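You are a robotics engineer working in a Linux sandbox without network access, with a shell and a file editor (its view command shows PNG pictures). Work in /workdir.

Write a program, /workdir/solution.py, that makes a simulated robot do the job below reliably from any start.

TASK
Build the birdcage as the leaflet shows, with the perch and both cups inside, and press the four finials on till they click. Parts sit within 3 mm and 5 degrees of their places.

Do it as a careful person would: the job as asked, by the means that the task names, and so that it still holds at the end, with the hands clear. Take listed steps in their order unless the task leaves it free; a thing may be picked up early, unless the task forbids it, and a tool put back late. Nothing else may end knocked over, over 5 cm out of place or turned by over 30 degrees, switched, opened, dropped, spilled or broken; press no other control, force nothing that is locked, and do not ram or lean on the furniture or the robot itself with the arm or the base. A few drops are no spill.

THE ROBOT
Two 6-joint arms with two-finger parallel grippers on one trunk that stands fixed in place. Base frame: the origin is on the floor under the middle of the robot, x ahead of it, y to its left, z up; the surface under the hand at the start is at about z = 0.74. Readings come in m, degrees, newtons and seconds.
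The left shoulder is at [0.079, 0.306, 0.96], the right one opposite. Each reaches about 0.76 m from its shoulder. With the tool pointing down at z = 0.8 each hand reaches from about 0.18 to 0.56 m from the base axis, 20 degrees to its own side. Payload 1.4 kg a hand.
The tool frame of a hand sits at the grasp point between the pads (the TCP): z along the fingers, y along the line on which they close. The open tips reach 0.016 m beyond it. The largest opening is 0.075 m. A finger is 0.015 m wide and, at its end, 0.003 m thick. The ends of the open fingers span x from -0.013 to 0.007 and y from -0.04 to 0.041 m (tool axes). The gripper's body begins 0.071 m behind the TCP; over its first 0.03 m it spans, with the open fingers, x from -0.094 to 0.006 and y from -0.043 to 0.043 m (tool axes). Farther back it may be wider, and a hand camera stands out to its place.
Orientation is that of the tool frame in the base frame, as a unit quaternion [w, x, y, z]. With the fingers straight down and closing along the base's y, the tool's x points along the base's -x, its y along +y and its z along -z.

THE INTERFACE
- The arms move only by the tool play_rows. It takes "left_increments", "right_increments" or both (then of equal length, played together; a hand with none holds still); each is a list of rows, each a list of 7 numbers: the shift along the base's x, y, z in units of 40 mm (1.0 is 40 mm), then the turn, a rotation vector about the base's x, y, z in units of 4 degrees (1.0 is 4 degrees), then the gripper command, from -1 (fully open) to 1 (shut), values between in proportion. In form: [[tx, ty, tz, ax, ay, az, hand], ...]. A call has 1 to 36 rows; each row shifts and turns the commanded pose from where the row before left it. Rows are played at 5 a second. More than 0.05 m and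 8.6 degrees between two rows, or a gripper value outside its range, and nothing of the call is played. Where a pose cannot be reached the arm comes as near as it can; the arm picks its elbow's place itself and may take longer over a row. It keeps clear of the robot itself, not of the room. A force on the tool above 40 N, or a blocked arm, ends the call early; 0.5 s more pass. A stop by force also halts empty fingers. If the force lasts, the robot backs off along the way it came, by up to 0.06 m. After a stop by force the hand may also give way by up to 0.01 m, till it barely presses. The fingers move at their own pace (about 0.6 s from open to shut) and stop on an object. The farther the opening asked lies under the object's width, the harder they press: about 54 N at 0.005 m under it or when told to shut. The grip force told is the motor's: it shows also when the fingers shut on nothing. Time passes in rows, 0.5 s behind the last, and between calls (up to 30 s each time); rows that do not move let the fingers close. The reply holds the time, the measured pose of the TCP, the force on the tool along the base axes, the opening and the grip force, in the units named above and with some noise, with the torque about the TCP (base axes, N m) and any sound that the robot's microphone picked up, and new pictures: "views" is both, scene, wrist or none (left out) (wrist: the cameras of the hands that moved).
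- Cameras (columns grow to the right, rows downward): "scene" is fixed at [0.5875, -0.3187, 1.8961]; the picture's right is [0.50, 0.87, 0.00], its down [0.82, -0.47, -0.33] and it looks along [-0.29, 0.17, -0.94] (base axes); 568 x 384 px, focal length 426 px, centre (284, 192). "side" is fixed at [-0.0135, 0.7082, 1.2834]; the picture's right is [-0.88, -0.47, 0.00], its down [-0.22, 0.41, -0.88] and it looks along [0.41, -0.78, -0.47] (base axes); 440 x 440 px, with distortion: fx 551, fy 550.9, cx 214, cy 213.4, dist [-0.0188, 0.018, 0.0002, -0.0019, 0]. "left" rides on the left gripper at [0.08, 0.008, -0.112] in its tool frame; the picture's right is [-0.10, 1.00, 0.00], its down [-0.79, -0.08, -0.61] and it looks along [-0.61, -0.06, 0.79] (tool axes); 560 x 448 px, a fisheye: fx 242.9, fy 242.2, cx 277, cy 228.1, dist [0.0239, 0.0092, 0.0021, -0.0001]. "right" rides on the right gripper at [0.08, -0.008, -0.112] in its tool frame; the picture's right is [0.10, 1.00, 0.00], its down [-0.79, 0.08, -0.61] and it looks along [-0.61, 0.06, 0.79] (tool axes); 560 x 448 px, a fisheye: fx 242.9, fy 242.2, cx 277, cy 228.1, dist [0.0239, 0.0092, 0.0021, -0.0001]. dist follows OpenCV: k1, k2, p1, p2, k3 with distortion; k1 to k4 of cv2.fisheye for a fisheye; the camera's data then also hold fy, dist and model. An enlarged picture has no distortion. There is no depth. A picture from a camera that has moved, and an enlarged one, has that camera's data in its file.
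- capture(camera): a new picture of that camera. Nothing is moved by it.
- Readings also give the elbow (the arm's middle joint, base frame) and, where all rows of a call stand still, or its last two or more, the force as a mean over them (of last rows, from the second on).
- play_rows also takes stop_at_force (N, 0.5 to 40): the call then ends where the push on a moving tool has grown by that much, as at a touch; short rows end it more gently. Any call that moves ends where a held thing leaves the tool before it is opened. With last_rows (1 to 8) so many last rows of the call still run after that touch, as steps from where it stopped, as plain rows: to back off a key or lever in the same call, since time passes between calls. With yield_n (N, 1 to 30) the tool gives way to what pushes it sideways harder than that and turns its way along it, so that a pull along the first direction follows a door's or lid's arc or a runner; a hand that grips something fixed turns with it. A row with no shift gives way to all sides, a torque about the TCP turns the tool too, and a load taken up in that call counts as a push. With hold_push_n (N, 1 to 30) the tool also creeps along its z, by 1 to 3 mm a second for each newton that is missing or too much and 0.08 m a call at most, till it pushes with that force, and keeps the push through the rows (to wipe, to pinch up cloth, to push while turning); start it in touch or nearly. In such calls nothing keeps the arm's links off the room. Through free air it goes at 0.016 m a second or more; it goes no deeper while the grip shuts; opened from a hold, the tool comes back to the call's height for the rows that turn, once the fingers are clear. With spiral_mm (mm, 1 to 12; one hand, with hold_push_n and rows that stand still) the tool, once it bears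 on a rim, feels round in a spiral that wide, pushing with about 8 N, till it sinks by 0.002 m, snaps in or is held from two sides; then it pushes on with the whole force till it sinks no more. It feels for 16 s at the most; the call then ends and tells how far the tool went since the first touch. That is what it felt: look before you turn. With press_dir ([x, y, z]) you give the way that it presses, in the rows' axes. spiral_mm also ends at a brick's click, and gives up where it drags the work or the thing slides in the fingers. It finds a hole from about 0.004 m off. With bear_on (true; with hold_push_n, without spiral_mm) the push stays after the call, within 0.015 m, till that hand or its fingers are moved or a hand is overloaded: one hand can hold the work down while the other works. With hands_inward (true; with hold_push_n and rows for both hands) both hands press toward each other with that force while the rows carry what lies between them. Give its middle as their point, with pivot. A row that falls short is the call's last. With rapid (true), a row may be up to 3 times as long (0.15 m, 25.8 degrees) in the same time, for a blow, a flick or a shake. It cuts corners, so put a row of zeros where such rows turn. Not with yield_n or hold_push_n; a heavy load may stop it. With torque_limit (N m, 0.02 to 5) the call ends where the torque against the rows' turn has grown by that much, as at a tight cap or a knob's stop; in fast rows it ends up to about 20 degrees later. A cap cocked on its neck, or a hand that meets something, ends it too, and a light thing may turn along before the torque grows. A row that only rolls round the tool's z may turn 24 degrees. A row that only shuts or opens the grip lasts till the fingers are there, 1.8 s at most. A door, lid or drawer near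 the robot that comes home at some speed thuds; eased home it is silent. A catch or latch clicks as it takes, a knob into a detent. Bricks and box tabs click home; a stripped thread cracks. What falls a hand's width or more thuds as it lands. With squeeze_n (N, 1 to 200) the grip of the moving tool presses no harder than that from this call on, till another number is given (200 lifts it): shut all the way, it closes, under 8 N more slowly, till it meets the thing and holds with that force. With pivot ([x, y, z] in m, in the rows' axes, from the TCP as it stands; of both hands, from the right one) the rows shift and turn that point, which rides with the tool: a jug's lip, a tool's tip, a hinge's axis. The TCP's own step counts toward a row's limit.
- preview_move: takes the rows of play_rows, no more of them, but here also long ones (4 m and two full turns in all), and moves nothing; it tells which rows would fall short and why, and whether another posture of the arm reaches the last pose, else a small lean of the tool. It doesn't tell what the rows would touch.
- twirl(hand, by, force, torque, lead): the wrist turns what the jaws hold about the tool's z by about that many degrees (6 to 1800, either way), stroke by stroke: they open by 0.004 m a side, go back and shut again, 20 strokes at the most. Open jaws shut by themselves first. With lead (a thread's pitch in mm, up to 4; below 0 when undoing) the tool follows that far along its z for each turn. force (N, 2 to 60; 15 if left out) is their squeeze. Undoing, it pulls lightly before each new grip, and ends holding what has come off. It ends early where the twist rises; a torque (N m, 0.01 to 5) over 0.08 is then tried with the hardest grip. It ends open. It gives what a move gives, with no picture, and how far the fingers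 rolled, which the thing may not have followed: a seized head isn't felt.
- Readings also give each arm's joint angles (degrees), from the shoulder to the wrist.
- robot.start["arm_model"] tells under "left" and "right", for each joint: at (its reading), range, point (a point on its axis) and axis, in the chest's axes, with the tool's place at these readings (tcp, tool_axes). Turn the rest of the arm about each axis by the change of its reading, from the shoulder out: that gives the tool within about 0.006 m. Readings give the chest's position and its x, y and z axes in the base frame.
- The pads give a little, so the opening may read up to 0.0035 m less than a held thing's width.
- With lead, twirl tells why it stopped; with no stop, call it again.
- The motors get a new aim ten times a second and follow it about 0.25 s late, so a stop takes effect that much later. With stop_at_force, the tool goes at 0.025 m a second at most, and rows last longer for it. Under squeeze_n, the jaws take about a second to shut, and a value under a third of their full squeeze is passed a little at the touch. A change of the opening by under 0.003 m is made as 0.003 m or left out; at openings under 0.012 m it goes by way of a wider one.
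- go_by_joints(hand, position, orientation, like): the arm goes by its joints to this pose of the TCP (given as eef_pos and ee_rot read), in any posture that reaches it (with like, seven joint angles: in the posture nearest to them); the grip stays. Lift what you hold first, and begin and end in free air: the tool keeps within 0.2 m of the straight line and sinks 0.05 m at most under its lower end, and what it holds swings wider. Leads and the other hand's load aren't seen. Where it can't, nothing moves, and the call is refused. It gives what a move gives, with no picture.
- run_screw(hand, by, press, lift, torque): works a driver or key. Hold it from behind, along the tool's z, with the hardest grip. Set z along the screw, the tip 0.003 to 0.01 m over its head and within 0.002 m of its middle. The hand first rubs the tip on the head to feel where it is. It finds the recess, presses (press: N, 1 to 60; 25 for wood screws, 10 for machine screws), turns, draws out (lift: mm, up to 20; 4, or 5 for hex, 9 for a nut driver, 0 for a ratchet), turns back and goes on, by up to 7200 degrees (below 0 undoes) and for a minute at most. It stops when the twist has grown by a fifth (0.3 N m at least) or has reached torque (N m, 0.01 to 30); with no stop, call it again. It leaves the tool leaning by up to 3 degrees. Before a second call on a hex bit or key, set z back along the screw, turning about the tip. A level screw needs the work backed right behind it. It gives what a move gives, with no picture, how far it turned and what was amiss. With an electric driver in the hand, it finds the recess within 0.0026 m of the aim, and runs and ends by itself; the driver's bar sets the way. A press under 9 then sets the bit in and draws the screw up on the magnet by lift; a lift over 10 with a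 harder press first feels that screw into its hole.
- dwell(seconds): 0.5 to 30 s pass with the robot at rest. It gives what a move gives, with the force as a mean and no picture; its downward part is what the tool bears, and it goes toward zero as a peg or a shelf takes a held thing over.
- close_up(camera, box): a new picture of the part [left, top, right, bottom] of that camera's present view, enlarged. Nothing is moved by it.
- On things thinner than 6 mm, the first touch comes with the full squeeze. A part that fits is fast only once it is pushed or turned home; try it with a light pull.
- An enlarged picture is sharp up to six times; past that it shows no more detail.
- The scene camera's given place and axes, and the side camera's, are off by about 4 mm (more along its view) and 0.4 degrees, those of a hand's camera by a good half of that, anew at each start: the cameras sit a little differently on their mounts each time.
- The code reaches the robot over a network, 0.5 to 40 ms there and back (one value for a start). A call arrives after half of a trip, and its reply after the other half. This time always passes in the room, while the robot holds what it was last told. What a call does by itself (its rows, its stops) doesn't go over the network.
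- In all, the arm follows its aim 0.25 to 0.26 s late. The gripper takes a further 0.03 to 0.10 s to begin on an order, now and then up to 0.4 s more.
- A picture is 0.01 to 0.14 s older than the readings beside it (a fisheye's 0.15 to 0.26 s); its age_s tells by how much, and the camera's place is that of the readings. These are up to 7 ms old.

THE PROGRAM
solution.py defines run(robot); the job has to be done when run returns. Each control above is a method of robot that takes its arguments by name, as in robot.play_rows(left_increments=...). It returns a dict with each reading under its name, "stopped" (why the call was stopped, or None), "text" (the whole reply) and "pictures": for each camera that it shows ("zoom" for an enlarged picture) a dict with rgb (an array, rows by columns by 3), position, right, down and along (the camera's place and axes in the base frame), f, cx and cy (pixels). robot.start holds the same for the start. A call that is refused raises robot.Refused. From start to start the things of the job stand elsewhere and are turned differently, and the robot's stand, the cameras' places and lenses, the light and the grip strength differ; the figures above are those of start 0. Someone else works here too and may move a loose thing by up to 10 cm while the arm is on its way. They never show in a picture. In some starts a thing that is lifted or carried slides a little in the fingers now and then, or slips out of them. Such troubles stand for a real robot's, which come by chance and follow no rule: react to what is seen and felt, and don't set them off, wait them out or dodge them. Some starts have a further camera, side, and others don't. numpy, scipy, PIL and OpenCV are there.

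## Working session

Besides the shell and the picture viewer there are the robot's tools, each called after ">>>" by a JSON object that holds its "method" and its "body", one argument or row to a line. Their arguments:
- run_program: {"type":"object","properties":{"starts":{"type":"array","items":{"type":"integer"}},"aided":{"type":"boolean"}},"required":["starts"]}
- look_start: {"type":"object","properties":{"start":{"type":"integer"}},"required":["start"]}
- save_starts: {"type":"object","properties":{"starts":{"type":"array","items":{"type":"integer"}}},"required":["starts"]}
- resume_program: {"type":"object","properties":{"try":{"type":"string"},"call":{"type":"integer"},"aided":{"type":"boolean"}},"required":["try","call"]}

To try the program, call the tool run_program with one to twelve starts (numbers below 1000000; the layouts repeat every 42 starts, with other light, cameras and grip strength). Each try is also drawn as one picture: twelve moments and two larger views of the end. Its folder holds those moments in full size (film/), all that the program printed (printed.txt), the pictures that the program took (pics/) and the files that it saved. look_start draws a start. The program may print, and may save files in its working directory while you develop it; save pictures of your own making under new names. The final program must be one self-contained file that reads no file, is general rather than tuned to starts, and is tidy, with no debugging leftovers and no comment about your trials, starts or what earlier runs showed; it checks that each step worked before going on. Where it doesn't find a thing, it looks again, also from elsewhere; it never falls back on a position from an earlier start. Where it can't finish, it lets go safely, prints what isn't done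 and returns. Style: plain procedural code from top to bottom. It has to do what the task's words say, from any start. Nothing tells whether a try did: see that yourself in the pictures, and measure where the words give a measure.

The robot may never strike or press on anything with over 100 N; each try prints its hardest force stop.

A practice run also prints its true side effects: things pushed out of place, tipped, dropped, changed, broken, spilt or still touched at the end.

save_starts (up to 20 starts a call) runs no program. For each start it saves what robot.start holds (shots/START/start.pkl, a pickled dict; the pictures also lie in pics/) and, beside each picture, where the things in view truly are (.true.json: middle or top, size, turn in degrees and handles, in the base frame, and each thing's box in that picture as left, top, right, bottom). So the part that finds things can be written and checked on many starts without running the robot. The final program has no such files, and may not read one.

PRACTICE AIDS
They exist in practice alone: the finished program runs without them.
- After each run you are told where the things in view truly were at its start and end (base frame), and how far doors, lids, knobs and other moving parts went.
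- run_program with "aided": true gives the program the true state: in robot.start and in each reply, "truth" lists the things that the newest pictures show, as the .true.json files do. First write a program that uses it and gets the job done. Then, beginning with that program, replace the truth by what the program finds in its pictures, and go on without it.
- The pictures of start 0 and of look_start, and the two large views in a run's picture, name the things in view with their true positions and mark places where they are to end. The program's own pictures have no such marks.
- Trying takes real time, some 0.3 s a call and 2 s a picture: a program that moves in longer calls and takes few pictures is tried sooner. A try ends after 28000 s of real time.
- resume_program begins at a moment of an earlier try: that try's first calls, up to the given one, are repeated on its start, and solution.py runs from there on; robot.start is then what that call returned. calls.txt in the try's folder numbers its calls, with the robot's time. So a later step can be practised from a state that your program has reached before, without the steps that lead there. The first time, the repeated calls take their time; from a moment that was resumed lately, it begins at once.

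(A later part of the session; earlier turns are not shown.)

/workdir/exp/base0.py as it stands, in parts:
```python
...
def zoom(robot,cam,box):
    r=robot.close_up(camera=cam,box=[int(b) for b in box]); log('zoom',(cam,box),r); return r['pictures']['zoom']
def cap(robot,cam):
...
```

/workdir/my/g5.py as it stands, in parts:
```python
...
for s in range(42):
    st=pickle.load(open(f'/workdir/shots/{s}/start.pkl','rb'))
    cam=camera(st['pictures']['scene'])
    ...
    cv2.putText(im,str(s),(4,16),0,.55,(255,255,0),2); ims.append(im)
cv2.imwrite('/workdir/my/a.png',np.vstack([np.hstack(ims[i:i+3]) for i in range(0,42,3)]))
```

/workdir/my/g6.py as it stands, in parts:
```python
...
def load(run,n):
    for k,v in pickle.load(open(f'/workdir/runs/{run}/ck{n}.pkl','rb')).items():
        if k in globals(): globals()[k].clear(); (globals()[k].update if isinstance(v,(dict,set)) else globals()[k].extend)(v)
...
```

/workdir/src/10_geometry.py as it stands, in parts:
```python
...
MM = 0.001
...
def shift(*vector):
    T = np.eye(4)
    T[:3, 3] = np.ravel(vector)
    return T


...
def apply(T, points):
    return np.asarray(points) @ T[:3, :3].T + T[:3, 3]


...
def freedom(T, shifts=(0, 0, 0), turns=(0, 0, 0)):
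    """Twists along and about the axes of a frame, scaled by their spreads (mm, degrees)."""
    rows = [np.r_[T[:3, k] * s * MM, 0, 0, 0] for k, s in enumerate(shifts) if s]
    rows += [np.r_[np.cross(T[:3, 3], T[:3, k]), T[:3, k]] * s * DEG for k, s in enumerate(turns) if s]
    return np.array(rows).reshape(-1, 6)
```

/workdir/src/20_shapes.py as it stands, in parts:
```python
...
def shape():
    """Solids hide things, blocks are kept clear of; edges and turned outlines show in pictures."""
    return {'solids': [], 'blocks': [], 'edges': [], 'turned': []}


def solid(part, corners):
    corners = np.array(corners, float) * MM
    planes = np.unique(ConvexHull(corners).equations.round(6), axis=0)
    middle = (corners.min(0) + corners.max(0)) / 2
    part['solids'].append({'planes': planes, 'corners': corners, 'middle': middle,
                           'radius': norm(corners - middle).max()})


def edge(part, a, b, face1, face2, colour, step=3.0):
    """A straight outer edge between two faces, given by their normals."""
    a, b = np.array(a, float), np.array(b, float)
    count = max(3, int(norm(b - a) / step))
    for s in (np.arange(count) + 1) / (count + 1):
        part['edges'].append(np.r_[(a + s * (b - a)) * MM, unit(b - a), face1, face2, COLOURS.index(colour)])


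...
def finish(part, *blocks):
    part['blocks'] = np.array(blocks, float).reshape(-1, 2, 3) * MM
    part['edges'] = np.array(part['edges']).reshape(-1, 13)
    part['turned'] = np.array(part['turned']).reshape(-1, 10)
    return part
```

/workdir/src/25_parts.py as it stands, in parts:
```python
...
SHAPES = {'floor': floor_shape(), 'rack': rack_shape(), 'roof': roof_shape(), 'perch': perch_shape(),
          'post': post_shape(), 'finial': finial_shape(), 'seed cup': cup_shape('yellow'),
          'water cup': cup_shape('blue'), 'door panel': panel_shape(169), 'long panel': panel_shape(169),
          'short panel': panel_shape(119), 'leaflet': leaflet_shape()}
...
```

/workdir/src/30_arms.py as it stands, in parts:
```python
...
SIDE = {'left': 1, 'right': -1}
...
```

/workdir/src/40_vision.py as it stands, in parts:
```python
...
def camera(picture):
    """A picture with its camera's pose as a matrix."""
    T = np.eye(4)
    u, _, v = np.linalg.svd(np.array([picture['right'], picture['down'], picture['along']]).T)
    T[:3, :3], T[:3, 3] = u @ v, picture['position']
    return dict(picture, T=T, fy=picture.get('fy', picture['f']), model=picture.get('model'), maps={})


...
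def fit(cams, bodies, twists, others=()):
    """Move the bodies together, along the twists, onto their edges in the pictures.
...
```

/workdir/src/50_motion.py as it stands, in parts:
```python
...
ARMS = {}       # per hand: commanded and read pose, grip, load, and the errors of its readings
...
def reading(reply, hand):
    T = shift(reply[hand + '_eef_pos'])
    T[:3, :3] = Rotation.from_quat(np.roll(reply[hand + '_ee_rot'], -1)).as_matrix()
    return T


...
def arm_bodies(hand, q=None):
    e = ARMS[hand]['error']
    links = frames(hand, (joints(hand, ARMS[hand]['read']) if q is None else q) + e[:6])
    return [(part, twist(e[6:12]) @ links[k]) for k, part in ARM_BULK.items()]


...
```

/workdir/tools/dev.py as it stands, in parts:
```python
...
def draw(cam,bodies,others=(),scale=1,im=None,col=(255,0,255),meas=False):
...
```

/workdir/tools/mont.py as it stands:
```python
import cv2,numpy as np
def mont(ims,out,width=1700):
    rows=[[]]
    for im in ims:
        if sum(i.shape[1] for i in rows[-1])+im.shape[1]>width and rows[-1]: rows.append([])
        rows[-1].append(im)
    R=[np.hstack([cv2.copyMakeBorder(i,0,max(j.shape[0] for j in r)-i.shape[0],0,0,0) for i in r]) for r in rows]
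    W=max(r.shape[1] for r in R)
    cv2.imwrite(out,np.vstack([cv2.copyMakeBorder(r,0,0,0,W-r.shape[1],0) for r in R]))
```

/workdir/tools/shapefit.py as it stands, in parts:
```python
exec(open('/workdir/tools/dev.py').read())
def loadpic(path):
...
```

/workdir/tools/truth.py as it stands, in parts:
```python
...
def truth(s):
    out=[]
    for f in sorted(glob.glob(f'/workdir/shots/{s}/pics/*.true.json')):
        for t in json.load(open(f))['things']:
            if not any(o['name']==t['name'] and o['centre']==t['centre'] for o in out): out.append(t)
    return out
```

```bash
cd /workdir; cat tools/truth.py; cat > my/u2.py <<'EOF'
exec(open('/workdir/tools/dev.py').read())
rim=shape(); solid(rim,[(x,y,z) for x in (100,168) for y in (-430,430) for z in (810,875)])
edge(rim,(168,-420,875),(168,420,875),Z,X,'black',6); edge(rim,(168,-420,810),(168,420,810),-Z,X,'black',6); finish(rim)
ims=[];R=[]
for s in range(0,24):
    st=pickle.load(open(f'shots/{s}/start.pkl','rb'))
    class Rb: start=st
    for hand in SIDE:
        T = reading(st, hand); ARMS[hand]={'read':T,'error':np.zeros(24)}
    cam=dict(camera(st['pictures']['scene']),screens=arm_bodies('left')+arm_bodies('right'))
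    f=fit([cam],[(rim,np.eye(4))],freedom(shift(.168,0,.85),(6,0,0),(0,0,.4)))
    tr=[t for t in json.load(open(f'shots/{s}/pics/000_scene.true.json'))] 
    tt=truth(s)
    print(s,round(f['share'],2),f['count'],(apply(f['move'],np.array([[.168,-.3,.85],[.168,0,.85],[.168,.3,.85]]))[:,0]/MM-168).round(1),cam['T'][:3,3].round(2),end=' ')
    fl=tt['floor'] if 'floor' in tt else None
    if fl is not None:
        g=fit([cam],[(SHAPES['floor'],fl)],freedom(fl,(8,8,0),(0,0,1))); print('floor err',((g['move']@fl-fl)[:2,3]/MM).round(1),round(g['share'],2),fl[:2,3].round(2))
    else: print(list(tt))
    ims.append(draw(cam,[(rim,f['move'])],meas=True))
cv2.imwrite('my/a.png',np.vstack([np.hstack([cv2.resize(i,(568,384)) for i in ims[k:k+3]]) for k in (0,3,6)]))
EOF
python3 my/u2.py
```

```text
import json,glob,pickle
def truth(s):
    out=[]
    for f in sorted(glob.glob(f'/workdir/shots/{s}/pics/*.true.json')):
        for t in json.load(open(f))['things']:
            if not any(o['name']==t['name'] and o['centre']==t['centre'] for o in out): out.append(t)
    return out
0 0.67 213 [6.  5.9 5.9] [ 0.59 -0.32  1.9 ] [{'name': 'cage floor', 'centre': [0.375, -0.081, 0.752], 'size': [0.212, 0.162, 0.024], 'yaw': -94.0, 'tilt': 0, 'foot_top_z': [0.74, 0.764], 'box': [21, 147, 117, 231]}, {'name': 'grooved post', 'centre': [0.387, 0.321, 0.829], 'size': [0.02, 0.02, 0.166], 'yaw': -90.0, 'tilt': 0, 'foot_top_z': [0.746, 0.912], 'box': [224, 181, 254, 259]}, {'name': 'grooved post', 'centre': [0.443, 0.321, 0.829], 'size': [0.02, 0.02, 0.166], 'yaw': -90.0, 'tilt': 0, 'foot_top_z': [0.746, 0.912], 'box': [226, 213, 259, 294]}, {'name': 'grooved post', 'centre': [0.387, 0.269, 0.829], 'size': [0.02, 0.02, 0.166], 'yaw': -90.0, 'tilt': 0, 'foot_top_z': [0.746, 0.912], 'box': [172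, 182, 221, 244]}, {'name': 'grooved post', 'centre': [0.443, 0.269, 0.829], 'size': [0.02, 0.02, 0.166], 'yaw': -90.0, 'tilt': 0, 'foot_top_z': [0.746, 0.912]}, {'name': 'perch', 'centre': [0.3, 0.285, 0.787], 'size': [0.116, 0.016, 0.081], 'yaw': -90.0, 'tilt': 0, 'foot_top_z': [0.747, 0.828], 'box': [152, 126, 248, 158]}, {'name': 'seed cup', 'centre': [0.319, -0.301, 0.756], 'size': [0.036, 0.036, 0.032], 'yaw': 80.0, 'tilt': 0, 'foot_top_z': [0.74, 0.772], 'box': [3, 174, 21, 196]}, {'name': 'water cup', 'centre': [0.399, -0.358, 0.756], 'size': [0.036, 0.036, 0.032], 'yaw': 116.0, 'tilt': 0, 'foot_top_z': [0.74, 0.772], 'box': [9, 204, 25, 221]}, {'name': 'short panel', 'centre': [0.405, 0.209, 0.81], 'size': [0.119, 0.008, 0.128], 'yaw': 0.0, 'tilt': 0, 'foot_top_z': [0.746, 0.874], 'box': [132, 165, 190, 266]}, {'name': 'short panel', 'centre': [0.405, 0.163, 0.81], 'size': [0.119, 0.008, 0.128], 'yaw': 0.0, 'tilt': 0, 'foot_top_z': [0.746, 0.874], 'box': [106, 167, 174, 278]}, {'name': 'long plain panel', 'centre': [0.405, 0.117, 0.81], 'size': [0.169, 0.008, 0.128], 'yaw': 0.0, 'tilt': 0, 'foot_top_z': [0.746, 0.874], 'box': [76, 155, 153, 286]}, {'name': 'door panel', 'centre': [0.405, 0.071, 0.81], 'size': [0.169, 0.008, 0.128], 'yaw': 0.0, 'tilt': 0, 'foot_top_z': [0.746, 0.874], 'box': [57, 158, 141, 285]}, {'name': 'cage roof', 'centre': [0.396, -0.565, 0.78], 'size': [0.206, 0.156, 0.081], 'yaw': -132.0, 'tilt': 0, 'foot_top_z': [0.74, 0.821], 'box': [-12, 188, 19, 244]}, {'name': 'finial', 'centre': [0.478, -0.261, 0.749], 'size': [0.018, 0.018, 0.025], 'yaw': 177.0, 'tilt': 90, 'foot_top_z': [0.74, 0.758], 'box': [45, 229, 53, 239]}, {'name': 'finial', 'centre': [0.25, -0.095, 0.749], 'size': [0.018, 0.018, 0.025], 'yaw': 70.0, 'tilt': 90, 'foot_top_z':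 [0.74, 0.758], 'box': [34, 135, 48, 150]}, {'name': 'finial', 'centre': [0.417, -0.287, 0.749], 'size': [0.018, 0.018, 0.025], 'yaw': -1.0, 'tilt': 90, 'foot_top_z': [0.74, 0.758], 'box': [28, 209, 37, 220]}]
1 0.98 99 [-14.4 -14.8 -15.1] [ 0.04 -0.13  1.83] [{'name': 'cage floor', 'centre': [0.443, -0.057, 0.752], 'size': [0.212, 0.162, 0.024], 'yaw': 53.0, 'tilt': 0, 'foot_top_z': [0.74, 0.764], 'box': [59, 188, 137, 284]}, {'name': 'grooved post', 'centre': [0.387, 0.371, 0.829], 'size': [0.02, 0.02, 0.166], 'yaw': -90.0, 'tilt': 0, 'foot_top_z': [0.746, 0.912], 'box': [240, 201, 267, 267]}, {'name': 'grooved post', 'centre': [0.443, 0.371, 0.829], 'size': [0.02, 0.02, 0.166], 'yaw': -90.0, 'tilt': 0, 'foot_top_z': [0.746, 0.912], 'box': [247, 229, 271, 299]}, {'name': 'grooved post', 'centre': [0.387, 0.319, 0.829], 'size': [0.02, 0.02, 0.166], 'yaw': -90.0, 'tilt': 0, 'foot_top_z': [0.746, 0.912], 'box': [222, 204, 238, 245]}, {'name': 'grooved post', 'centre': [0.443, 0.319, 0.829], 'size': [0.02, 0.02, 0.166], 'yaw': -90.0, 'tilt': 0, 'foot_top_z': [0.746, 0.912], 'box': [224, 232, 243, 293]}, {'name': 'perch', 'centre': [0.3, 0.335, 0.787], 'size': [0.116, 0.016, 0.081], 'yaw': -90.0, 'tilt': 0, 'foot_top_z': [0.747, 0.828], 'box': [179, 154, 264, 182]}, {'name': 'seed cup', 'centre': [0.246, -0.209, 0.756], 'size': [0.036, 0.036, 0.032], 'yaw': 92.0, 'tilt': 0, 'foot_top_z': [0.74, 0.772], 'box': [17, 168, 37, 189]}, {'name': 'water cup', 'centre': [0.458, -0.286, 0.756], 'size': [0.036, 0.036, 0.032], 'yaw': -42.0, 'tilt': 0, 'foot_top_z': [0.74, 0.772], 'box': [40, 240, 55, 257]}, {'name': 'short panel', 'centre': [0.405, 0.259, 0.81], 'size': [0.119, 0.008, 0.128], 'yaw': 0.0, 'tilt': 0, 'foot_top_z': [0.746, 0.874], 'box': [162, 189, 205, 257]}, {'name': 'short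 panel', 'centre': [0.405, 0.213, 0.81], 'size': [0.119, 0.008, 0.128], 'yaw': 0.0, 'tilt': 0, 'foot_top_z': [0.746, 0.874], 'box': [137, 192, 190, 276]}, {'name': 'long plain panel', 'centre': [0.405, 0.167, 0.81], 'size': [0.169, 0.008, 0.128], 'yaw': 0.0, 'tilt': 0, 'foot_top_z': [0.746, 0.874], 'box': [107, 181, 176, 292]}, {'name': 'door panel', 'centre': [0.405, 0.121, 0.81], 'size': [0.169, 0.008, 0.128], 'yaw': 0.0, 'tilt': 0, 'foot_top_z': [0.746, 0.874], 'box': [88, 184, 154, 298]}, {'name': 'cage roof', 'centre': [0.478, -0.464, 0.78], 'size': [0.206, 0.156, 0.081], 'yaw': -160.0, 'tilt': 0, 'foot_top_z': [0.74, 0.821], 'box': [5, 218, 55, 282]}, {'name': 'finial', 'centre': [0.37, -0.304, 0.749], 'size': [0.018, 0.018, 0.025], 'yaw': 87.0, 'tilt': 90, 'foot_top_z': [0.74, 0.758], 'box': [28, 219, 36, 226]}, {'name': 'finial', 'centre': [0.367, -0.222, 0.749], 'size': [0.018, 0.018, 0.025], 'yaw': 95.0, 'tilt': 90, 'foot_top_z': [0.74, 0.758], 'box': [41, 216, 49, 223]}, {'name': 'finial', 'centre': [0.228, -0.04, 0.749], 'size': [0.018, 0.018, 0.025], 'yaw': 15.0, 'tilt': 90, 'foot_top_z': [0.74, 0.758], 'box': [55, 147, 69, 163]}]
2 0.73 211 [6.6 5.2 3.8] [0.56 0.01 1.88] [{'name': 'cage floor', 'centre': [0.533, 0.015, 0.752], 'size': [0.212, 0.162, 0.024], 'yaw': -158.0, 'tilt': 0, 'foot_top_z': [0.74, 0.764], 'box': [48, 225, 142, 312]}, {'name': 'grooved post', 'centre': [0.487, 0.421, 0.829], 'size': [0.02, 0.02, 0.166], 'yaw': -90.0, 'tilt': 0, 'foot_top_z': [0.746, 0.912], 'box': [251, 250, 268, 331]}, {'name': 'grooved post', 'centre': [0.543, 0.421, 0.829], 'size': [0.02, 0.02, 0.166], 'yaw': -90.0, 'tilt': 0, 'foot_top_z': [0.746, 0.912], 'box': [256, 271, 271, 338]}, {'name': 'grooved post', 'centre': [0.487, 0.369, 0.829], 'size': [0.02, 0.02, 0.166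], 'yaw': -90.0, 'tilt': 0, 'foot_top_z': [0.746, 0.912], 'box': [219, 251, 241, 332]}, {'name': 'grooved post', 'centre': [0.543, 0.369, 0.829], 'size': [0.02, 0.02, 0.166], 'yaw': -90.0, 'tilt': 0, 'foot_top_z': [0.746, 0.912], 'box': [223, 273, 246, 340]}, {'name': 'perch', 'centre': [0.4, 0.385, 0.787], 'size': [0.116, 0.016, 0.081], 'yaw': -90.0, 'tilt': 0, 'foot_top_z': [0.747, 0.828], 'box': [220, 212, 271, 247]}, {'name': 'seed cup', 'centre': [0.567, -0.174, 0.756], 'size': [0.036, 0.036, 0.032], 'yaw': -155.0, 'tilt': 0, 'foot_top_z': [0.74, 0.772], 'box': [47, 272, 64, 291]}, {'name': 'water cup', 'centre': [0.295, -0.091, 0.756], 'size': [0.036, 0.036, 0.032], 'yaw': -116.0, 'tilt': 0, 'foot_top_z': [0.74, 0.772], 'box': [4, 181, 26, 206]}, {'name': 'short panel', 'centre': [0.505, 0.309, 0.81], 'size': [0.119, 0.008, 0.128], 'yaw': 0.0, 'tilt': 0, 'foot_top_z': [0.746, 0.874]}, {'name': 'short panel', 'centre': [0.505, 0.263, 0.81], 'size': [0.119, 0.008, 0.128], 'yaw': 0.0, 'tilt': 0, 'foot_top_z': [0.746, 0.874], 'box': [160, 241, 177, 264]}, {'name': 'long plain panel', 'centre': [0.505, 0.217, 0.81], 'size': [0.169, 0.008, 0.128], 'yaw': 0.0, 'tilt': 0, 'foot_top_z': [0.746, 0.874], 'box': [115, 231, 164, 304]}, {'name': 'door panel', 'centre': [0.505, 0.171, 0.81], 'size': [0.169, 0.008, 0.128], 'yaw': 0.0, 'tilt': 0, 'foot_top_z': [0.746, 0.874], 'box': [92, 233, 156, 337]}, {'name': 'cage roof', 'centre': [0.376, -0.412, 0.78], 'size': [0.206, 0.156, 0.081], 'yaw': 72.0, 'tilt': 0, 'foot_top_z': [0.74, 0.821], 'box': [-12, 211, 13, 258]}, {'name': 'finial', 'centre': [0.37, -0.117, 0.749], 'size': [0.018, 0.018, 0.025], 'yaw': -55.0, 'tilt': 90, 'foot_top_z': [0.74, 0.758], 'box': [24, 215, 32, 226]}, {'name': 'finial', 'centre': [0.444, -0.261, 0.749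], 'size': [0.018, 0.018, 0.025], 'yaw': -94.0, 'tilt': 90, 'foot_top_z': [0.74, 0.758], 'box': [12, 244, 21, 251]}, {'name': 'finial', 'centre': [0.505, -0.24, 0.749], 'size': [0.018, 0.018, 0.025], 'yaw': -146.0, 'tilt': 90, 'foot_top_z': [0.74, 0.758], 'box': [28, 260, 37, 270]}]
3 0.7 237 [-10.5 -10.2  -9.8] [ 0.73 -0.22  2.27] [{'name': 'cage floor', 'centre': [0.442, -0.138, 0.752], 'size': [0.212, 0.162, 0.024], 'yaw': -4.0, 'tilt': 0, 'foot_top_z': [0.74, 0.764], 'box': [22, 178, 106, 265]}, {'name': 'grooved post', 'centre': [0.487, 0.271, 0.829], 'size': [0.02, 0.02, 0.166], 'yaw': -90.0, 'tilt': 0, 'foot_top_z': [0.746, 0.912], 'box': [219, 233, 229, 276]}, {'name': 'grooved post', 'centre': [0.543, 0.271, 0.829], 'size': [0.02, 0.02, 0.166], 'yaw': -90.0, 'tilt': 0, 'foot_top_z': [0.746, 0.912], 'box': [218, 256, 236, 319]}, {'name': 'grooved post', 'centre': [0.487, 0.219, 0.829], 'size': [0.02, 0.02, 0.166], 'yaw': -90.0, 'tilt': 0, 'foot_top_z': [0.746, 0.912]}, {'name': 'grooved post', 'centre': [0.543, 0.219, 0.829], 'size': [0.02, 0.02, 0.166], 'yaw': -90.0, 'tilt': 0, 'foot_top_z': [0.746, 0.912]}, {'name': 'perch', 'centre': [0.4, 0.235, 0.787], 'size': [0.116, 0.016, 0.081], 'yaw': -90.0, 'tilt': 0, 'foot_top_z': [0.747, 0.828], 'box': [145, 192, 219, 224]}, {'name': 'seed cup', 'centre': [0.267, -0.178, 0.756], 'size': [0.036, 0.036, 0.032], 'yaw': 152.0, 'tilt': 0, 'foot_top_z': [0.74, 0.772], 'box': [8, 152, 31, 177]}, {'name': 'water cup', 'centre': [0.622, -0.092, 0.756], 'size': [0.036, 0.036, 0.032], 'yaw': -94.0, 'tilt': 0, 'foot_top_z': [0.74, 0.772], 'box': [98, 276, 116, 292]}, {'name': 'short panel', 'centre': [0.505, 0.159, 0.81], 'size': [0.119, 0.008, 0.128], 'yaw': 0.0, 'tilt': 0, 'foot_top_z': [0.746, 0.874], 'box': [132, 222, 176, 284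]}, {'name': 'short panel', 'centre': [0.505, 0.113, 0.81], 'size': [0.119, 0.008, 0.128], 'yaw': 0.0, 'tilt': 0, 'foot_top_z': [0.746, 0.874], 'box': [110, 222, 163, 299]}, {'name': 'long plain panel', 'centre': [0.505, 0.067, 0.81], 'size': [0.169, 0.008, 0.128], 'yaw': 0.0, 'tilt': 0, 'foot_top_z': [0.746, 0.874], 'box': [84, 212, 154, 319]}, {'name': 'door panel', 'centre': [0.505, 0.021, 0.81], 'size': [0.169, 0.008, 0.128], 'yaw': 0.0, 'tilt': 0, 'foot_top_z': [0.746, 0.874], 'box': [67, 214, 139, 317]}, {'name': 'cage roof', 'centre': [0.469, -0.605, 0.78], 'size': [0.206, 0.156, 0.081], 'yaw': 37.0, 'tilt': 0, 'foot_top_z': [0.74, 0.821], 'box': [-12, 219, 17, 269]}, {'name': 'finial', 'centre': [0.638, -0.173, 0.749], 'size': [0.018, 0.018, 0.025], 'yaw': -7.0, 'tilt': 90, 'foot_top_z': [0.74, 0.758]}, {'name': 'finial', 'centre': [0.457, -0.363, 0.749], 'size': [0.018, 0.018, 0.025], 'yaw': -3.0, 'tilt': 90, 'foot_top_z': [0.74, 0.758], 'box': [18, 230, 26, 239]}, {'name': 'finial', 'centre': [0.387, -0.323, 0.749], 'size': [0.018, 0.018, 0.025], 'yaw': 136.0, 'tilt': 90, 'foot_top_z': [0.74, 0.758], 'box': [13, 210, 20, 220]}]
4 0.85 106 [-13.5 -13.4 -13.3] [0.02 0.15 2.18] [{'name': 'cage floor', 'centre': [0.423, -0.155, 0.752], 'size': [0.212, 0.162, 0.024], 'yaw': 10.0, 'tilt': 0, 'foot_top_z': [0.74, 0.764], 'box': [-4, 155, 86, 263]}, {'name': 'grooved post', 'centre': [0.437, 0.271, 0.829], 'size': [0.02, 0.02, 0.166], 'yaw': -90.0, 'tilt': 0, 'foot_top_z': [0.746, 0.912], 'box': [191, 211, 206, 233]}, {'name': 'grooved post', 'centre': [0.493, 0.271, 0.829], 'size': [0.02, 0.02, 0.166], 'yaw': -90.0, 'tilt': 0, 'foot_top_z': [0.746, 0.912]}, {'name': 'grooved post', 'centre': [0.437, 0.219, 0.829], 'size': [0.02, 0.02, 0.166], 'yaw': -90.0, 'tilt': 0,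 'foot_top_z': [0.746, 0.912], 'box': [138, 213, 185, 291]}, {'name': 'grooved post', 'centre': [0.493, 0.219, 0.829], 'size': [0.02, 0.02, 0.166], 'yaw': -90.0, 'tilt': 0, 'foot_top_z': [0.746, 0.912], 'box': [175, 239, 186, 249]}, {'name': 'perch', 'centre': [0.35, 0.235, 0.787], 'size': [0.116, 0.016, 0.081], 'yaw': -90.0, 'tilt': 0, 'foot_top_z': [0.747, 0.828], 'box': [118, 162, 202, 197]}, {'name': 'seed cup', 'centre': [0.218, -0.148, 0.756], 'size': [0.036, 0.036, 0.032], 'yaw': 140.0, 'tilt': 0, 'foot_top_z': [0.74, 0.772], 'box': [-5, 119, 12, 146]}, {'name': 'water cup', 'centre': [0.582, -0.21, 0.756], 'size': [0.036, 0.036, 0.032], 'yaw': -164.0, 'tilt': 0, 'foot_top_z': [0.74, 0.772], 'box': [48, 262, 62, 278]}, {'name': 'short panel', 'centre': [0.455, 0.159, 0.81], 'size': [0.119, 0.008, 0.128], 'yaw': 0.0, 'tilt': 0, 'foot_top_z': [0.746, 0.874], 'box': [104, 196, 160, 298]}, {'name': 'short panel', 'centre': [0.455, 0.113, 0.81], 'size': [0.119, 0.008, 0.128], 'yaw': 0.0, 'tilt': 0, 'foot_top_z': [0.746, 0.874], 'box': [80, 198, 146, 301]}, {'name': 'long plain panel', 'centre': [0.455, 0.067, 0.81], 'size': [0.169, 0.008, 0.128], 'yaw': 0.0, 'tilt': 0, 'foot_top_z': [0.746, 0.874], 'box': [53, 187, 132, 308]}, {'name': 'door panel', 'centre': [0.455, 0.021, 0.81], 'size': [0.169, 0.008, 0.128], 'yaw': 0.0, 'tilt': 0, 'foot_top_z': [0.746, 0.874], 'box': [36, 189, 115, 307]}, {'name': 'cage roof', 'centre': [0.515, -0.573, 0.78], 'size': [0.206, 0.156, 0.081], 'yaw': 24.0, 'tilt': 0, 'foot_top_z': [0.74, 0.821], 'box': [-12, 232, 16, 275]}, {'name': 'finial', 'centre': [0.434, -0.303, 0.749], 'size': [0.018, 0.018, 0.025], 'yaw': 12.0, 'tilt': 90, 'foot_top_z': [0.74, 0.758], 'box': [6, 219, 15, 229]}, {'name': 'finial', 'centre': [0.318, -0.401, 0.749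], 'size': [0.018, 0.018, 0.025], 'yaw': 169.0, 'tilt': 90, 'foot_top_z': [0.74, 0.758]}, {'name': 'finial', 'centre': [0.297, -0.314, 0.749], 'size': [0.018, 0.018, 0.025], 'yaw': 77.0, 'tilt': 90, 'foot_top_z': [0.74, 0.758]}]
5 0.95 110 [ 0.9  0.4 -0.1] [0.09 0.1  1.85] [{'name': 'cage floor', 'centre': [0.489, -0.178, 0.752], 'size': [0.212, 0.162, 0.024], 'yaw': 170.0, 'tilt': 0, 'foot_top_z': [0.74, 0.764], 'box': [19, 213, 100, 285]}, {'name': 'grooved post', 'centre': [0.437, 0.321, 0.829], 'size': [0.02, 0.02, 0.166], 'yaw': -90.0, 'tilt': 0, 'foot_top_z': [0.746, 0.912], 'box': [222, 211, 239, 285]}, {'name': 'grooved post', 'centre': [0.493, 0.321, 0.829], 'size': [0.02, 0.02, 0.166], 'yaw': -90.0, 'tilt': 0, 'foot_top_z': [0.746, 0.912], 'box': [222, 237, 246, 318]}, {'name': 'grooved post', 'centre': [0.437, 0.269, 0.829], 'size': [0.02, 0.02, 0.166], 'yaw': -90.0, 'tilt': 0, 'foot_top_z': [0.746, 0.912], 'box': [186, 215, 204, 238]}, {'name': 'grooved post', 'centre': [0.493, 0.269, 0.829], 'size': [0.02, 0.02, 0.166], 'yaw': -90.0, 'tilt': 0, 'foot_top_z': [0.746, 0.912]}, {'name': 'perch', 'centre': [0.35, 0.285, 0.787], 'size': [0.116, 0.016, 0.081], 'yaw': -90.0, 'tilt': 0, 'foot_top_z': [0.747, 0.828], 'box': [143, 166, 228, 206]}, {'name': 'seed cup', 'centre': [0.454, -0.338, 0.756], 'size': [0.036, 0.036, 0.032], 'yaw': -85.0, 'tilt': 0, 'foot_top_z': [0.74, 0.772], 'box': [15, 238, 30, 256]}, {'name': 'water cup', 'centre': [0.323, -0.087, 0.756], 'size': [0.036, 0.036, 0.032], 'yaw': -3.0, 'tilt': 0, 'foot_top_z': [0.74, 0.772], 'box': [29, 182, 51, 206]}, {'name': 'short panel', 'centre': [0.455, 0.209, 0.81], 'size': [0.119, 0.008, 0.128], 'yaw': 0.0, 'tilt': 0, 'foot_top_z': [0.746, 0.874], 'box': [132, 202, 184, 278]}, {'name': 'short panel',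 'centre': [0.455, 0.163, 0.81], 'size': [0.119, 0.008, 0.128], 'yaw': 0.0, 'tilt': 0, 'foot_top_z': [0.746, 0.874], 'box': [108, 205, 170, 295]}, {'name': 'long plain panel', 'centre': [0.455, 0.117, 0.81], 'size': [0.169, 0.008, 0.128], 'yaw': 0.0, 'tilt': 0, 'foot_top_z': [0.746, 0.874], 'box': [79, 195, 158, 312]}, {'name': 'door panel', 'centre': [0.455, 0.071, 0.81], 'size': [0.169, 0.008, 0.128], 'yaw': 0.0, 'tilt': 0, 'foot_top_z': [0.746, 0.874], 'box': [62, 199, 142, 312]}, {'name': 'cage roof', 'centre': [0.411, -0.567, 0.78], 'size': [0.206, 0.156, 0.081], 'yaw': -178.0, 'tilt': 0, 'foot_top_z': [0.74, 0.821], 'box': [-12, 222, 17, 267]}, {'name': 'finial', 'centre': [0.266, -0.167, 0.749], 'size': [0.018, 0.018, 0.025], 'yaw': 113.0, 'tilt': 90, 'foot_top_z': [0.74, 0.758], 'box': [7, 172, 17, 185]}, {'name': 'finial', 'centre': [0.328, -0.252, 0.749], 'size': [0.018, 0.018, 0.025], 'yaw': 158.0, 'tilt': 90, 'foot_top_z': [0.74, 0.758], 'box': [8, 201, 16, 212]}, {'name': 'finial', 'centre': [0.497, 0.018, 0.749], 'size': [0.018, 0.018, 0.025], 'yaw': -30.0, 'tilt': 90, 'foot_top_z': [0.74, 0.758], 'box': [108, 242, 115, 253]}]
< truncated lines 14-27 >
...-81.0, 'tilt': 0, 'foot_top_z': [0.74, 0.764], 'box': [-5, 163, 89, 256]}, {'name': 'grooved post', 'centre': [0.437, 0.321, 0.829], 'size': [0.02, 0.02, 0.166], 'yaw': -90.0, 'tilt': 0, 'foot_top_z': [0.746, 0.912], 'box': [202, 204, 221, 220]}, {'name': 'grooved post', 'centre': [0.493, 0.321, 0.829], 'size': [0.02, 0.02, 0.166], 'yaw': -90.0, 'tilt': 0, 'foot_top_z': [0.746, 0.912], 'box': [220, 228, 228, 291]}, {'name': 'grooved post', 'centre': [0.437, 0.269, 0.829], 'size': [0.02, 0.02, 0.166], 'yaw': -90.0, 'tilt': 0, 'foot_top_z': [0.746, 0.912], 'box': [155, 207, 192, 275]}, {'name': 'grooved post',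 'centre': [0.493, 0.269, 0.829], 'size': [0.02, 0.02, 0.166], 'yaw': -90.0, 'tilt': 0, 'foot_top_z': [0.746, 0.912], 'box': [184, 232, 195, 245]}, {'name': 'perch', 'centre': [0.35, 0.285, 0.787], 'size': [0.116, 0.016, 0.081], 'yaw': -90.0, 'tilt': 0, 'foot_top_z': [0.747, 0.828], 'box': [126, 160, 211, 200]}, {'name': 'seed cup', 'centre': [0.563, -0.347, 0.756], 'size': [0.036, 0.036, 0.032], 'yaw': 177.0, 'tilt': 0, 'foot_top_z': [0.74, 0.772], 'box': [18, 257, 33, 273]}, {'name': 'water cup', 'centre': [0.381, -0.338, 0.756], 'size': [0.036, 0.036, 0.032], 'yaw': -91.0, 'tilt': 0, 'foot_top_z': [0.74, 0.772], 'box': [-12, 211, -4, 230]}, {'name': 'short panel', 'centre': [0.455, 0.209, 0.81], 'size': [0.119, 0.008, 0.128], 'yaw': 0.0, 'tilt': 0, 'foot_top_z': [0.746, 0.874], 'box': [117, 196, 169, 287]}, {'name': 'short panel', 'centre': [0.455, 0.163, 0.81], 'size': [0.119, 0.008, 0.128], 'yaw': 0.0, 'tilt': 0, 'foot_top_z': [0.746, 0.874], 'box': [93, 197, 153, 297]}, {'name': 'long plain panel', 'centre': [0.455, 0.117, 0.81], 'size': [0.169, 0.008, 0.128], 'yaw': 0.0, 'tilt': 0, 'foot_top_z': [0.746, 0.874], 'box': [63, 187, 141, 304]}, {'name': 'door panel', 'centre': [0.455, 0.071, 0.81], 'size': [0.169, 0.008, 0.128], 'yaw': 0.0, 'tilt': 0, 'foot_top_z': [0.746, 0.874], 'box': [46, 191, 125, 304]}, {'name': 'cage roof', 'centre': [0.457, -0.56, 0.78], 'size': [0.206, 0.156, 0.081], 'yaw': 110.0, 'tilt': 0, 'foot_top_z': [0.74, 0.821], 'box': [-12, 235, 2, 266]}, {'name': 'finial', 'centre': [0.277, -0.071, 0.749], 'size': [0.018, 0.018, 0.025], 'yaw': -8.0, 'tilt': 90, 'foot_top_z': [0.74, 0.758], 'box': [8, 156, 22, 174]}, {'name': 'finial', 'centre': [0.279, -0.392, 0.749], 'size': [0.018, 0.018, 0.025], 'yaw': -141.0, 'tilt': 90, 'foot_top_z': [0.74, 0.758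]}, {'name': 'finial', 'centre': [0.546, -0.026, 0.749], 'size': [0.018, 0.018, 0.025], 'yaw': 117.0, 'tilt': 90, 'foot_top_z': [0.74, 0.758]}]
20 0.9 131 [-3.2 -2.8 -2.4] [ 0.18 -0.18  1.84] [{'name': 'cage floor', 'centre': [0.528, 0.013, 0.752], 'size': [0.212, 0.162, 0.024], 'yaw': -177.0, 'tilt': 0, 'foot_top_z': [0.74, 0.764], 'box': [49, 228, 138, 302]}, {'name': 'grooved post', 'centre': [0.487, 0.421, 0.829], 'size': [0.02, 0.02, 0.166], 'yaw': -90.0, 'tilt': 0, 'foot_top_z': [0.746, 0.912], 'box': [243, 251, 263, 332]}, {'name': 'grooved post', 'centre': [0.543, 0.421, 0.829], 'size': [0.02, 0.02, 0.166], 'yaw': -90.0, 'tilt': 0, 'foot_top_z': [0.746, 0.912], 'box': [249, 272, 265, 335]}, {'name': 'grooved post', 'centre': [0.487, 0.369, 0.829], 'size': [0.02, 0.02, 0.166], 'yaw': -90.0, 'tilt': 0, 'foot_top_z': [0.746, 0.912], 'box': [219, 254, 236, 323]}, {'name': 'grooved post', 'centre': [0.543, 0.369, 0.829], 'size': [0.02, 0.02, 0.166], 'yaw': -90.0, 'tilt': 0, 'foot_top_z': [0.746, 0.912], 'box': [218, 273, 241, 335]}, {'name': 'perch', 'centre': [0.4, 0.385, 0.787], 'size': [0.116, 0.016, 0.081], 'yaw': -90.0, 'tilt': 0, 'foot_top_z': [0.747, 0.828], 'box': [220, 215, 263, 249]}, {'name': 'seed cup', 'centre': [0.588, -0.133, 0.756], 'size': [0.036, 0.036, 0.032], 'yaw': -20.0, 'tilt': 0, 'foot_top_z': [0.74, 0.772], 'box': [62, 273, 79, 292]}, {'name': 'water cup', 'centre': [0.513, -0.145, 0.756], 'size': [0.036, 0.036, 0.032], 'yaw': -31.0, 'tilt': 0, 'foot_top_z': [0.74, 0.772], 'box': [45, 254, 62, 273]}, {'name': 'short panel', 'centre': [0.505, 0.309, 0.81], 'size': [0.119, 0.008, 0.128], 'yaw': 0.0, 'tilt': 0, 'foot_top_z': [0.746, 0.874]}, {'name': 'short panel', 'centre': [0.505, 0.263, 0.81], 'size': [0.119, 0.008, 0.128], 'yaw': 0.0, 'tilt':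 0, 'foot_top_z': [0.746, 0.874], 'box': [155, 241, 176, 270]}, {'name': 'long plain panel', 'centre': [0.505, 0.217, 0.81], 'size': [0.169, 0.008, 0.128], 'yaw': 0.0, 'tilt': 0, 'foot_top_z': [0.746, 0.874], 'box': [114, 231, 162, 305]}, {'name': 'door panel', 'centre': [0.505, 0.171, 0.81], 'size': [0.169, 0.008, 0.128], 'yaw': 0.0, 'tilt': 0, 'foot_top_z': [0.746, 0.874], 'box': [93, 232, 154, 334]}, {'name': 'cage roof', 'centre': [0.432, -0.372, 0.78], 'size': [0.206, 0.156, 0.081], 'yaw': 148.0, 'tilt': 0, 'foot_top_z': [0.74, 0.821], 'box': [-12, 208, 27, 271]}, {'name': 'finial', 'centre': [0.294, 0.022, 0.749], 'size': [0.018, 0.018, 0.025], 'yaw': 48.0, 'tilt': 90, 'foot_top_z': [0.74, 0.758], 'box': [41, 175, 55, 190]}, {'name': 'finial', 'centre': [0.388, -0.161, 0.749], 'size': [0.018, 0.018, 0.025], 'yaw': 125.0, 'tilt': 90, 'foot_top_z': [0.74, 0.758], 'box': [22, 222, 30, 232]}, {'name': 'finial', 'centre': [0.262, -0.087, 0.749], 'size': [0.018, 0.018, 0.025], 'yaw': 140.0, 'tilt': 90, 'foot_top_z': [0.74, 0.758], 'box': [10, 173, 20, 186]}]
21 0.69 94 [-13.8 -17.7 -21.5] [-0.08 -0.04  2.16] [{'name': 'cage floor', 'centre': [0.437, 0.073, 0.752], 'size': [0.212, 0.162, 0.024], 'yaw': -40.0, 'tilt': 0, 'foot_top_z': [0.74, 0.764], 'box': [73, 206, 149, 307]}, {'name': 'grooved post', 'centre': [0.387, 0.471, 0.829], 'size': [0.02, 0.02, 0.166], 'yaw': -90.0, 'tilt': 0, 'foot_top_z': [0.746, 0.912], 'box': [271, 231, 288, 311]}, {'name': 'grooved post', 'centre': [0.443, 0.471, 0.829], 'size': [0.02, 0.02, 0.166], 'yaw': -90.0, 'tilt': 0, 'foot_top_z': [0.746, 0.912], 'box': [276, 256, 292, 328]}, {'name': 'grooved post', 'centre': [0.387, 0.419, 0.829], 'size': [0.02, 0.02, 0.166], 'yaw': -90.0, 'tilt': 0, 'foot_top_z': [0.746, 0.912], 'box': [228, 233,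 257, 314]}, {'name': 'grooved post', 'centre': [0.443, 0.419, 0.829], 'size': [0.02, 0.02, 0.166], 'yaw': -90.0, 'tilt': 0, 'foot_top_z': [0.746, 0.912], 'box': [237, 259, 262, 329]}, {'name': 'perch', 'centre': [0.3, 0.435, 0.787], 'size': [0.116, 0.016, 0.081], 'yaw': -90.0, 'tilt': 0, 'foot_top_z': [0.747, 0.828], 'box': [200, 184, 292, 217]}, {'name': 'seed cup', 'centre': [0.227, -0.082, 0.756], 'size': [0.036, 0.036, 0.032], 'yaw': -72.0, 'tilt': 0, 'foot_top_z': [0.74, 0.772], 'box': [14, 178, 35, 201]}, {'name': 'water cup', 'centre': [0.341, -0.112, 0.756], 'size': [0.036, 0.036, 0.032], 'yaw': 112.0, 'tilt': 0, 'foot_top_z': [0.74, 0.772], 'box': [31, 223, 49, 242]}, {'name': 'short panel', 'centre': [0.405, 0.359, 0.81], 'size': [0.119, 0.008, 0.128], 'yaw': 0.0, 'tilt': 0, 'foot_top_z': [0.746, 0.874]}, {'name': 'short panel', 'centre': [0.405, 0.313, 0.81], 'size': [0.119, 0.008, 0.128], 'yaw': 0.0, 'tilt': 0, 'foot_top_z': [0.746, 0.874], 'box': [154, 220, 193, 276]}, {'name': 'long plain panel', 'centre': [0.405, 0.267, 0.81], 'size': [0.169, 0.008, 0.128], 'yaw': 0.0, 'tilt': 0, 'foot_top_z': [0.746, 0.874], 'box': [121, 209, 178, 297]}, {'name': 'door panel', 'centre': [0.405, 0.221, 0.81], 'size': [0.169, 0.008, 0.128], 'yaw': 0.0, 'tilt': 0, 'foot_top_z': [0.746, 0.874], 'box': [97, 211, 163, 327]}, {'name': 'cage roof', 'centre': [0.444, -0.4, 0.78], 'size': [0.206, 0.156, 0.081], 'yaw': -93.0, 'tilt': 0, 'foot_top_z': [0.74, 0.821], 'box': [-8, 240, 45, 288]}, {'name': 'finial', 'centre': [0.274, 0.029, 0.749], 'size': [0.018, 0.018, 0.025], 'yaw': 87.0, 'tilt': 90, 'foot_top_z': [0.74, 0.758], 'box': [55, 195, 67, 205]}, {'name': 'finial', 'centre': [0.509, -0.218, 0.749], 'size': [0.018, 0.018, 0.025], 'yaw': -44.0, 'tilt': 90, 'foot_top_z': [0.74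, 0.758], 'box': [50, 274, 57, 283]}, {'name': 'finial', 'centre': [0.215, 0.063, 0.749], 'size': [0.018, 0.018, 0.025], 'yaw': 59.0, 'tilt': 90, 'foot_top_z': [0.74, 0.758], 'box': [52, 163, 66, 178]}]
22 0.54 115 [6.6 5.3 4. ] [0.07 0.21 1.82] [{'name': 'cage floor', 'centre': [0.319, 0.073, 0.752], 'size': [0.212, 0.162, 0.024], 'yaw': 177.0, 'tilt': 0, 'foot_top_z': [0.74, 0.764], 'box': [7, 141, 117, 253]}, {'name': 'grooved post', 'centre': [0.437, 0.471, 0.829], 'size': [0.02, 0.02, 0.166], 'yaw': -90.0, 'tilt': 0, 'foot_top_z': [0.746, 0.912], 'box': [254, 238, 270, 320]}, {'name': 'grooved post', 'centre': [0.493, 0.471, 0.829], 'size': [0.02, 0.02, 0.166], 'yaw': -90.0, 'tilt': 0, 'foot_top_z': [0.746, 0.912], 'box': [259, 259, 273, 330]}, {'name': 'grooved post', 'centre': [0.437, 0.419, 0.829], 'size': [0.02, 0.02, 0.166], 'yaw': -90.0, 'tilt': 0, 'foot_top_z': [0.746, 0.912], 'box': [221, 240, 242, 322]}, {'name': 'grooved post', 'centre': [0.493, 0.419, 0.829], 'size': [0.02, 0.02, 0.166], 'yaw': -90.0, 'tilt': 0, 'foot_top_z': [0.746, 0.912], 'box': [225, 261, 247, 331]}, {'name': 'perch', 'centre': [0.35, 0.435, 0.787], 'size': [0.116, 0.016, 0.081], 'yaw': -90.0, 'tilt': 0, 'foot_top_z': [0.747, 0.828], 'box': [187, 199, 272, 233]}, {'name': 'seed cup', 'centre': [0.502, 0.009, 0.756], 'size': [0.036, 0.036, 0.032], 'yaw': -175.0, 'tilt': 0, 'foot_top_z': [0.74, 0.772], 'box': [73, 261, 92, 282]}, {'name': 'water cup', 'centre': [0.215, -0.146, 0.756], 'size': [0.036, 0.036, 0.032], 'yaw': 75.0, 'tilt': 0, 'foot_top_z': [0.74, 0.772], 'box': [-11, 175, -5, 190]}, {'name': 'short panel', 'centre': [0.455, 0.359, 0.81], 'size': [0.119, 0.008, 0.128], 'yaw': 0.0, 'tilt': 0, 'foot_top_z': [0.746, 0.874]}, {'name': 'short panel', 'centre': [0.455, 0.313, 0.81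], 'size': [0.119, 0.008, 0.128], 'yaw': 0.0, 'tilt': 0, 'foot_top_z': [0.746, 0.874], 'box': [155, 229, 179, 264]}, {'name': 'long plain panel', 'centre': [0.455, 0.267, 0.81], 'size': [0.169, 0.008, 0.128], 'yaw': 0.0, 'tilt': 0, 'foot_top_z': [0.746, 0.874], 'box': [114, 220, 163, 297]}, {'name': 'door panel', 'centre': [0.455, 0.221, 0.81], 'size': [0.169, 0.008, 0.128], 'yaw': 0.0, 'tilt': 0, 'foot_top_z': [0.746, 0.874], 'box': [91, 222, 156, 329]}, {'name': 'cage roof', 'centre': [0.412, -0.363, 0.78], 'size': [0.206, 0.156, 0.081], 'yaw': 134.0, 'tilt': 0, 'foot_top_z': [0.74, 0.821], 'box': [-12, 223, 19, 277]}, {'name': 'finial', 'centre': [0.342, -0.092, 0.749], 'size': [0.018, 0.018, 0.025], 'yaw': -159.0, 'tilt': 90, 'foot_top_z': [0.74, 0.758], 'box': [21, 219, 31, 230]}, {'name': 'finial', 'centre': [0.282, -0.107, 0.749], 'size': [0.018, 0.018, 0.025], 'yaw': -65.0, 'tilt': 90, 'foot_top_z': [0.74, 0.758], 'box': [5, 197, 14, 209]}, {'name': 'finial', 'centre': [0.462, -0.047, 0.749], 'size': [0.018, 0.018, 0.025], 'yaw': 179.0, 'tilt': 90, 'foot_top_z': [0.74, 0.758], 'box': [57, 254, 67, 265]}]
23 0.99 107 [ -8.3  -9.9 -11.5] [ 0.02 -0.    1.48] [{'name': 'cage floor', 'centre': [0.382, -0.165, 0.752], 'size': [0.212, 0.162, 0.024], 'yaw': -87.0, 'tilt': 0, 'foot_top_z': [0.74, 0.764], 'box': [-11, 193, 64, 274]}, {'name': 'grooved post', 'centre': [0.387, 0.371, 0.829], 'size': [0.02, 0.02, 0.166], 'yaw': -90.0, 'tilt': 0, 'foot_top_z': [0.746, 0.912], 'box': [220, 202, 242, 287]}, {'name': 'grooved post', 'centre': [0.443, 0.371, 0.829], 'size': [0.02, 0.02, 0.166], 'yaw': -90.0, 'tilt': 0, 'foot_top_z': [0.746, 0.912], 'box': [223, 232, 249, 317]}, {'name': 'grooved post', 'centre': [0.387, 0.319, 0.829], 'size': [0.02, 0.02, 0.166], 'yaw': -90.0, 'tilt':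 0, 'foot_top_z': [0.746, 0.912], 'box': [181, 206, 206, 238]}, {'name': 'grooved post', 'centre': [0.443, 0.319, 0.829], 'size': [0.02, 0.02, 0.166], 'yaw': -90.0, 'tilt': 0, 'foot_top_z': [0.746, 0.912]}, {'name': 'perch', 'centre': [0.3, 0.335, 0.787], 'size': [0.116, 0.016, 0.081], 'yaw': -90.0, 'tilt': 0, 'foot_top_z': [0.747, 0.828], 'box': [139, 152, 233, 192]}, {'name': 'seed cup', 'centre': [0.337, 0.05, 0.756], 'size': [0.036, 0.036, 0.032], 'yaw': -41.0, 'tilt': 0, 'foot_top_z': [0.74, 0.772], 'box': [56, 196, 79, 220]}, {'name': 'water cup', 'centre': [0.491, -0.013, 0.756], 'size': [0.036, 0.036, 0.032], 'yaw': -5.0, 'tilt': 0, 'foot_top_z': [0.74, 0.772], 'box': [79, 260, 93, 279]}, {'name': 'short panel', 'centre': [0.405, 0.259, 0.81], 'size': [0.119, 0.008, 0.128], 'yaw': 0.0, 'tilt': 0, 'foot_top_z': [0.746, 0.874], 'box': [126, 193, 182, 278]}, {'name': 'short panel', 'centre': [0.405, 0.213, 0.81], 'size': [0.119, 0.008, 0.128], 'yaw': 0.0, 'tilt': 0, 'foot_top_z': [0.746, 0.874], 'box': [99, 197, 165, 297]}, {'name': 'long plain panel', 'centre': [0.405, 0.167, 0.81], 'size': [0.169, 0.008, 0.128], 'yaw': 0.0, 'tilt': 0, 'foot_top_z': [0.746, 0.874], 'box': [67, 187, 147, 315]}, {'name': 'door panel', 'centre': [0.405, 0.121, 0.81], 'size': [0.169, 0.008, 0.128], 'yaw': 0.0, 'tilt': 0, 'foot_top_z': [0.746, 0.874], 'box': [48, 192, 135, 317]}, {'name': 'cage roof', 'centre': [0.504, -0.448, 0.78], 'size': [0.206, 0.156, 0.081], 'yaw': -59.0, 'tilt': 0, 'foot_top_z': [0.74, 0.821], 'box': [-12, 243, 33, 303]}, {'name': 'finial', 'centre': [0.553, -0.05, 0.749], 'size': [0.018, 0.018, 0.025], 'yaw': 117.0, 'tilt': 90, 'foot_top_z': [0.74, 0.758]}, {'name': 'finial', 'centre': [0.185, -0.286, 0.749], 'size': [0.018, 0.018, 0.025], 'yaw': -176.0, 'tilt':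 90, 'foot_top_z': [0.74, 0.758]}, {'name': 'finial', 'centre': [0.55, -0.145, 0.749], 'size': [0.018, 0.018, 0.025], 'yaw': -70.0, 'tilt': 90, 'foot_top_z': [0.74, 0.758], 'box': [64, 279, 73, 288]}]
```

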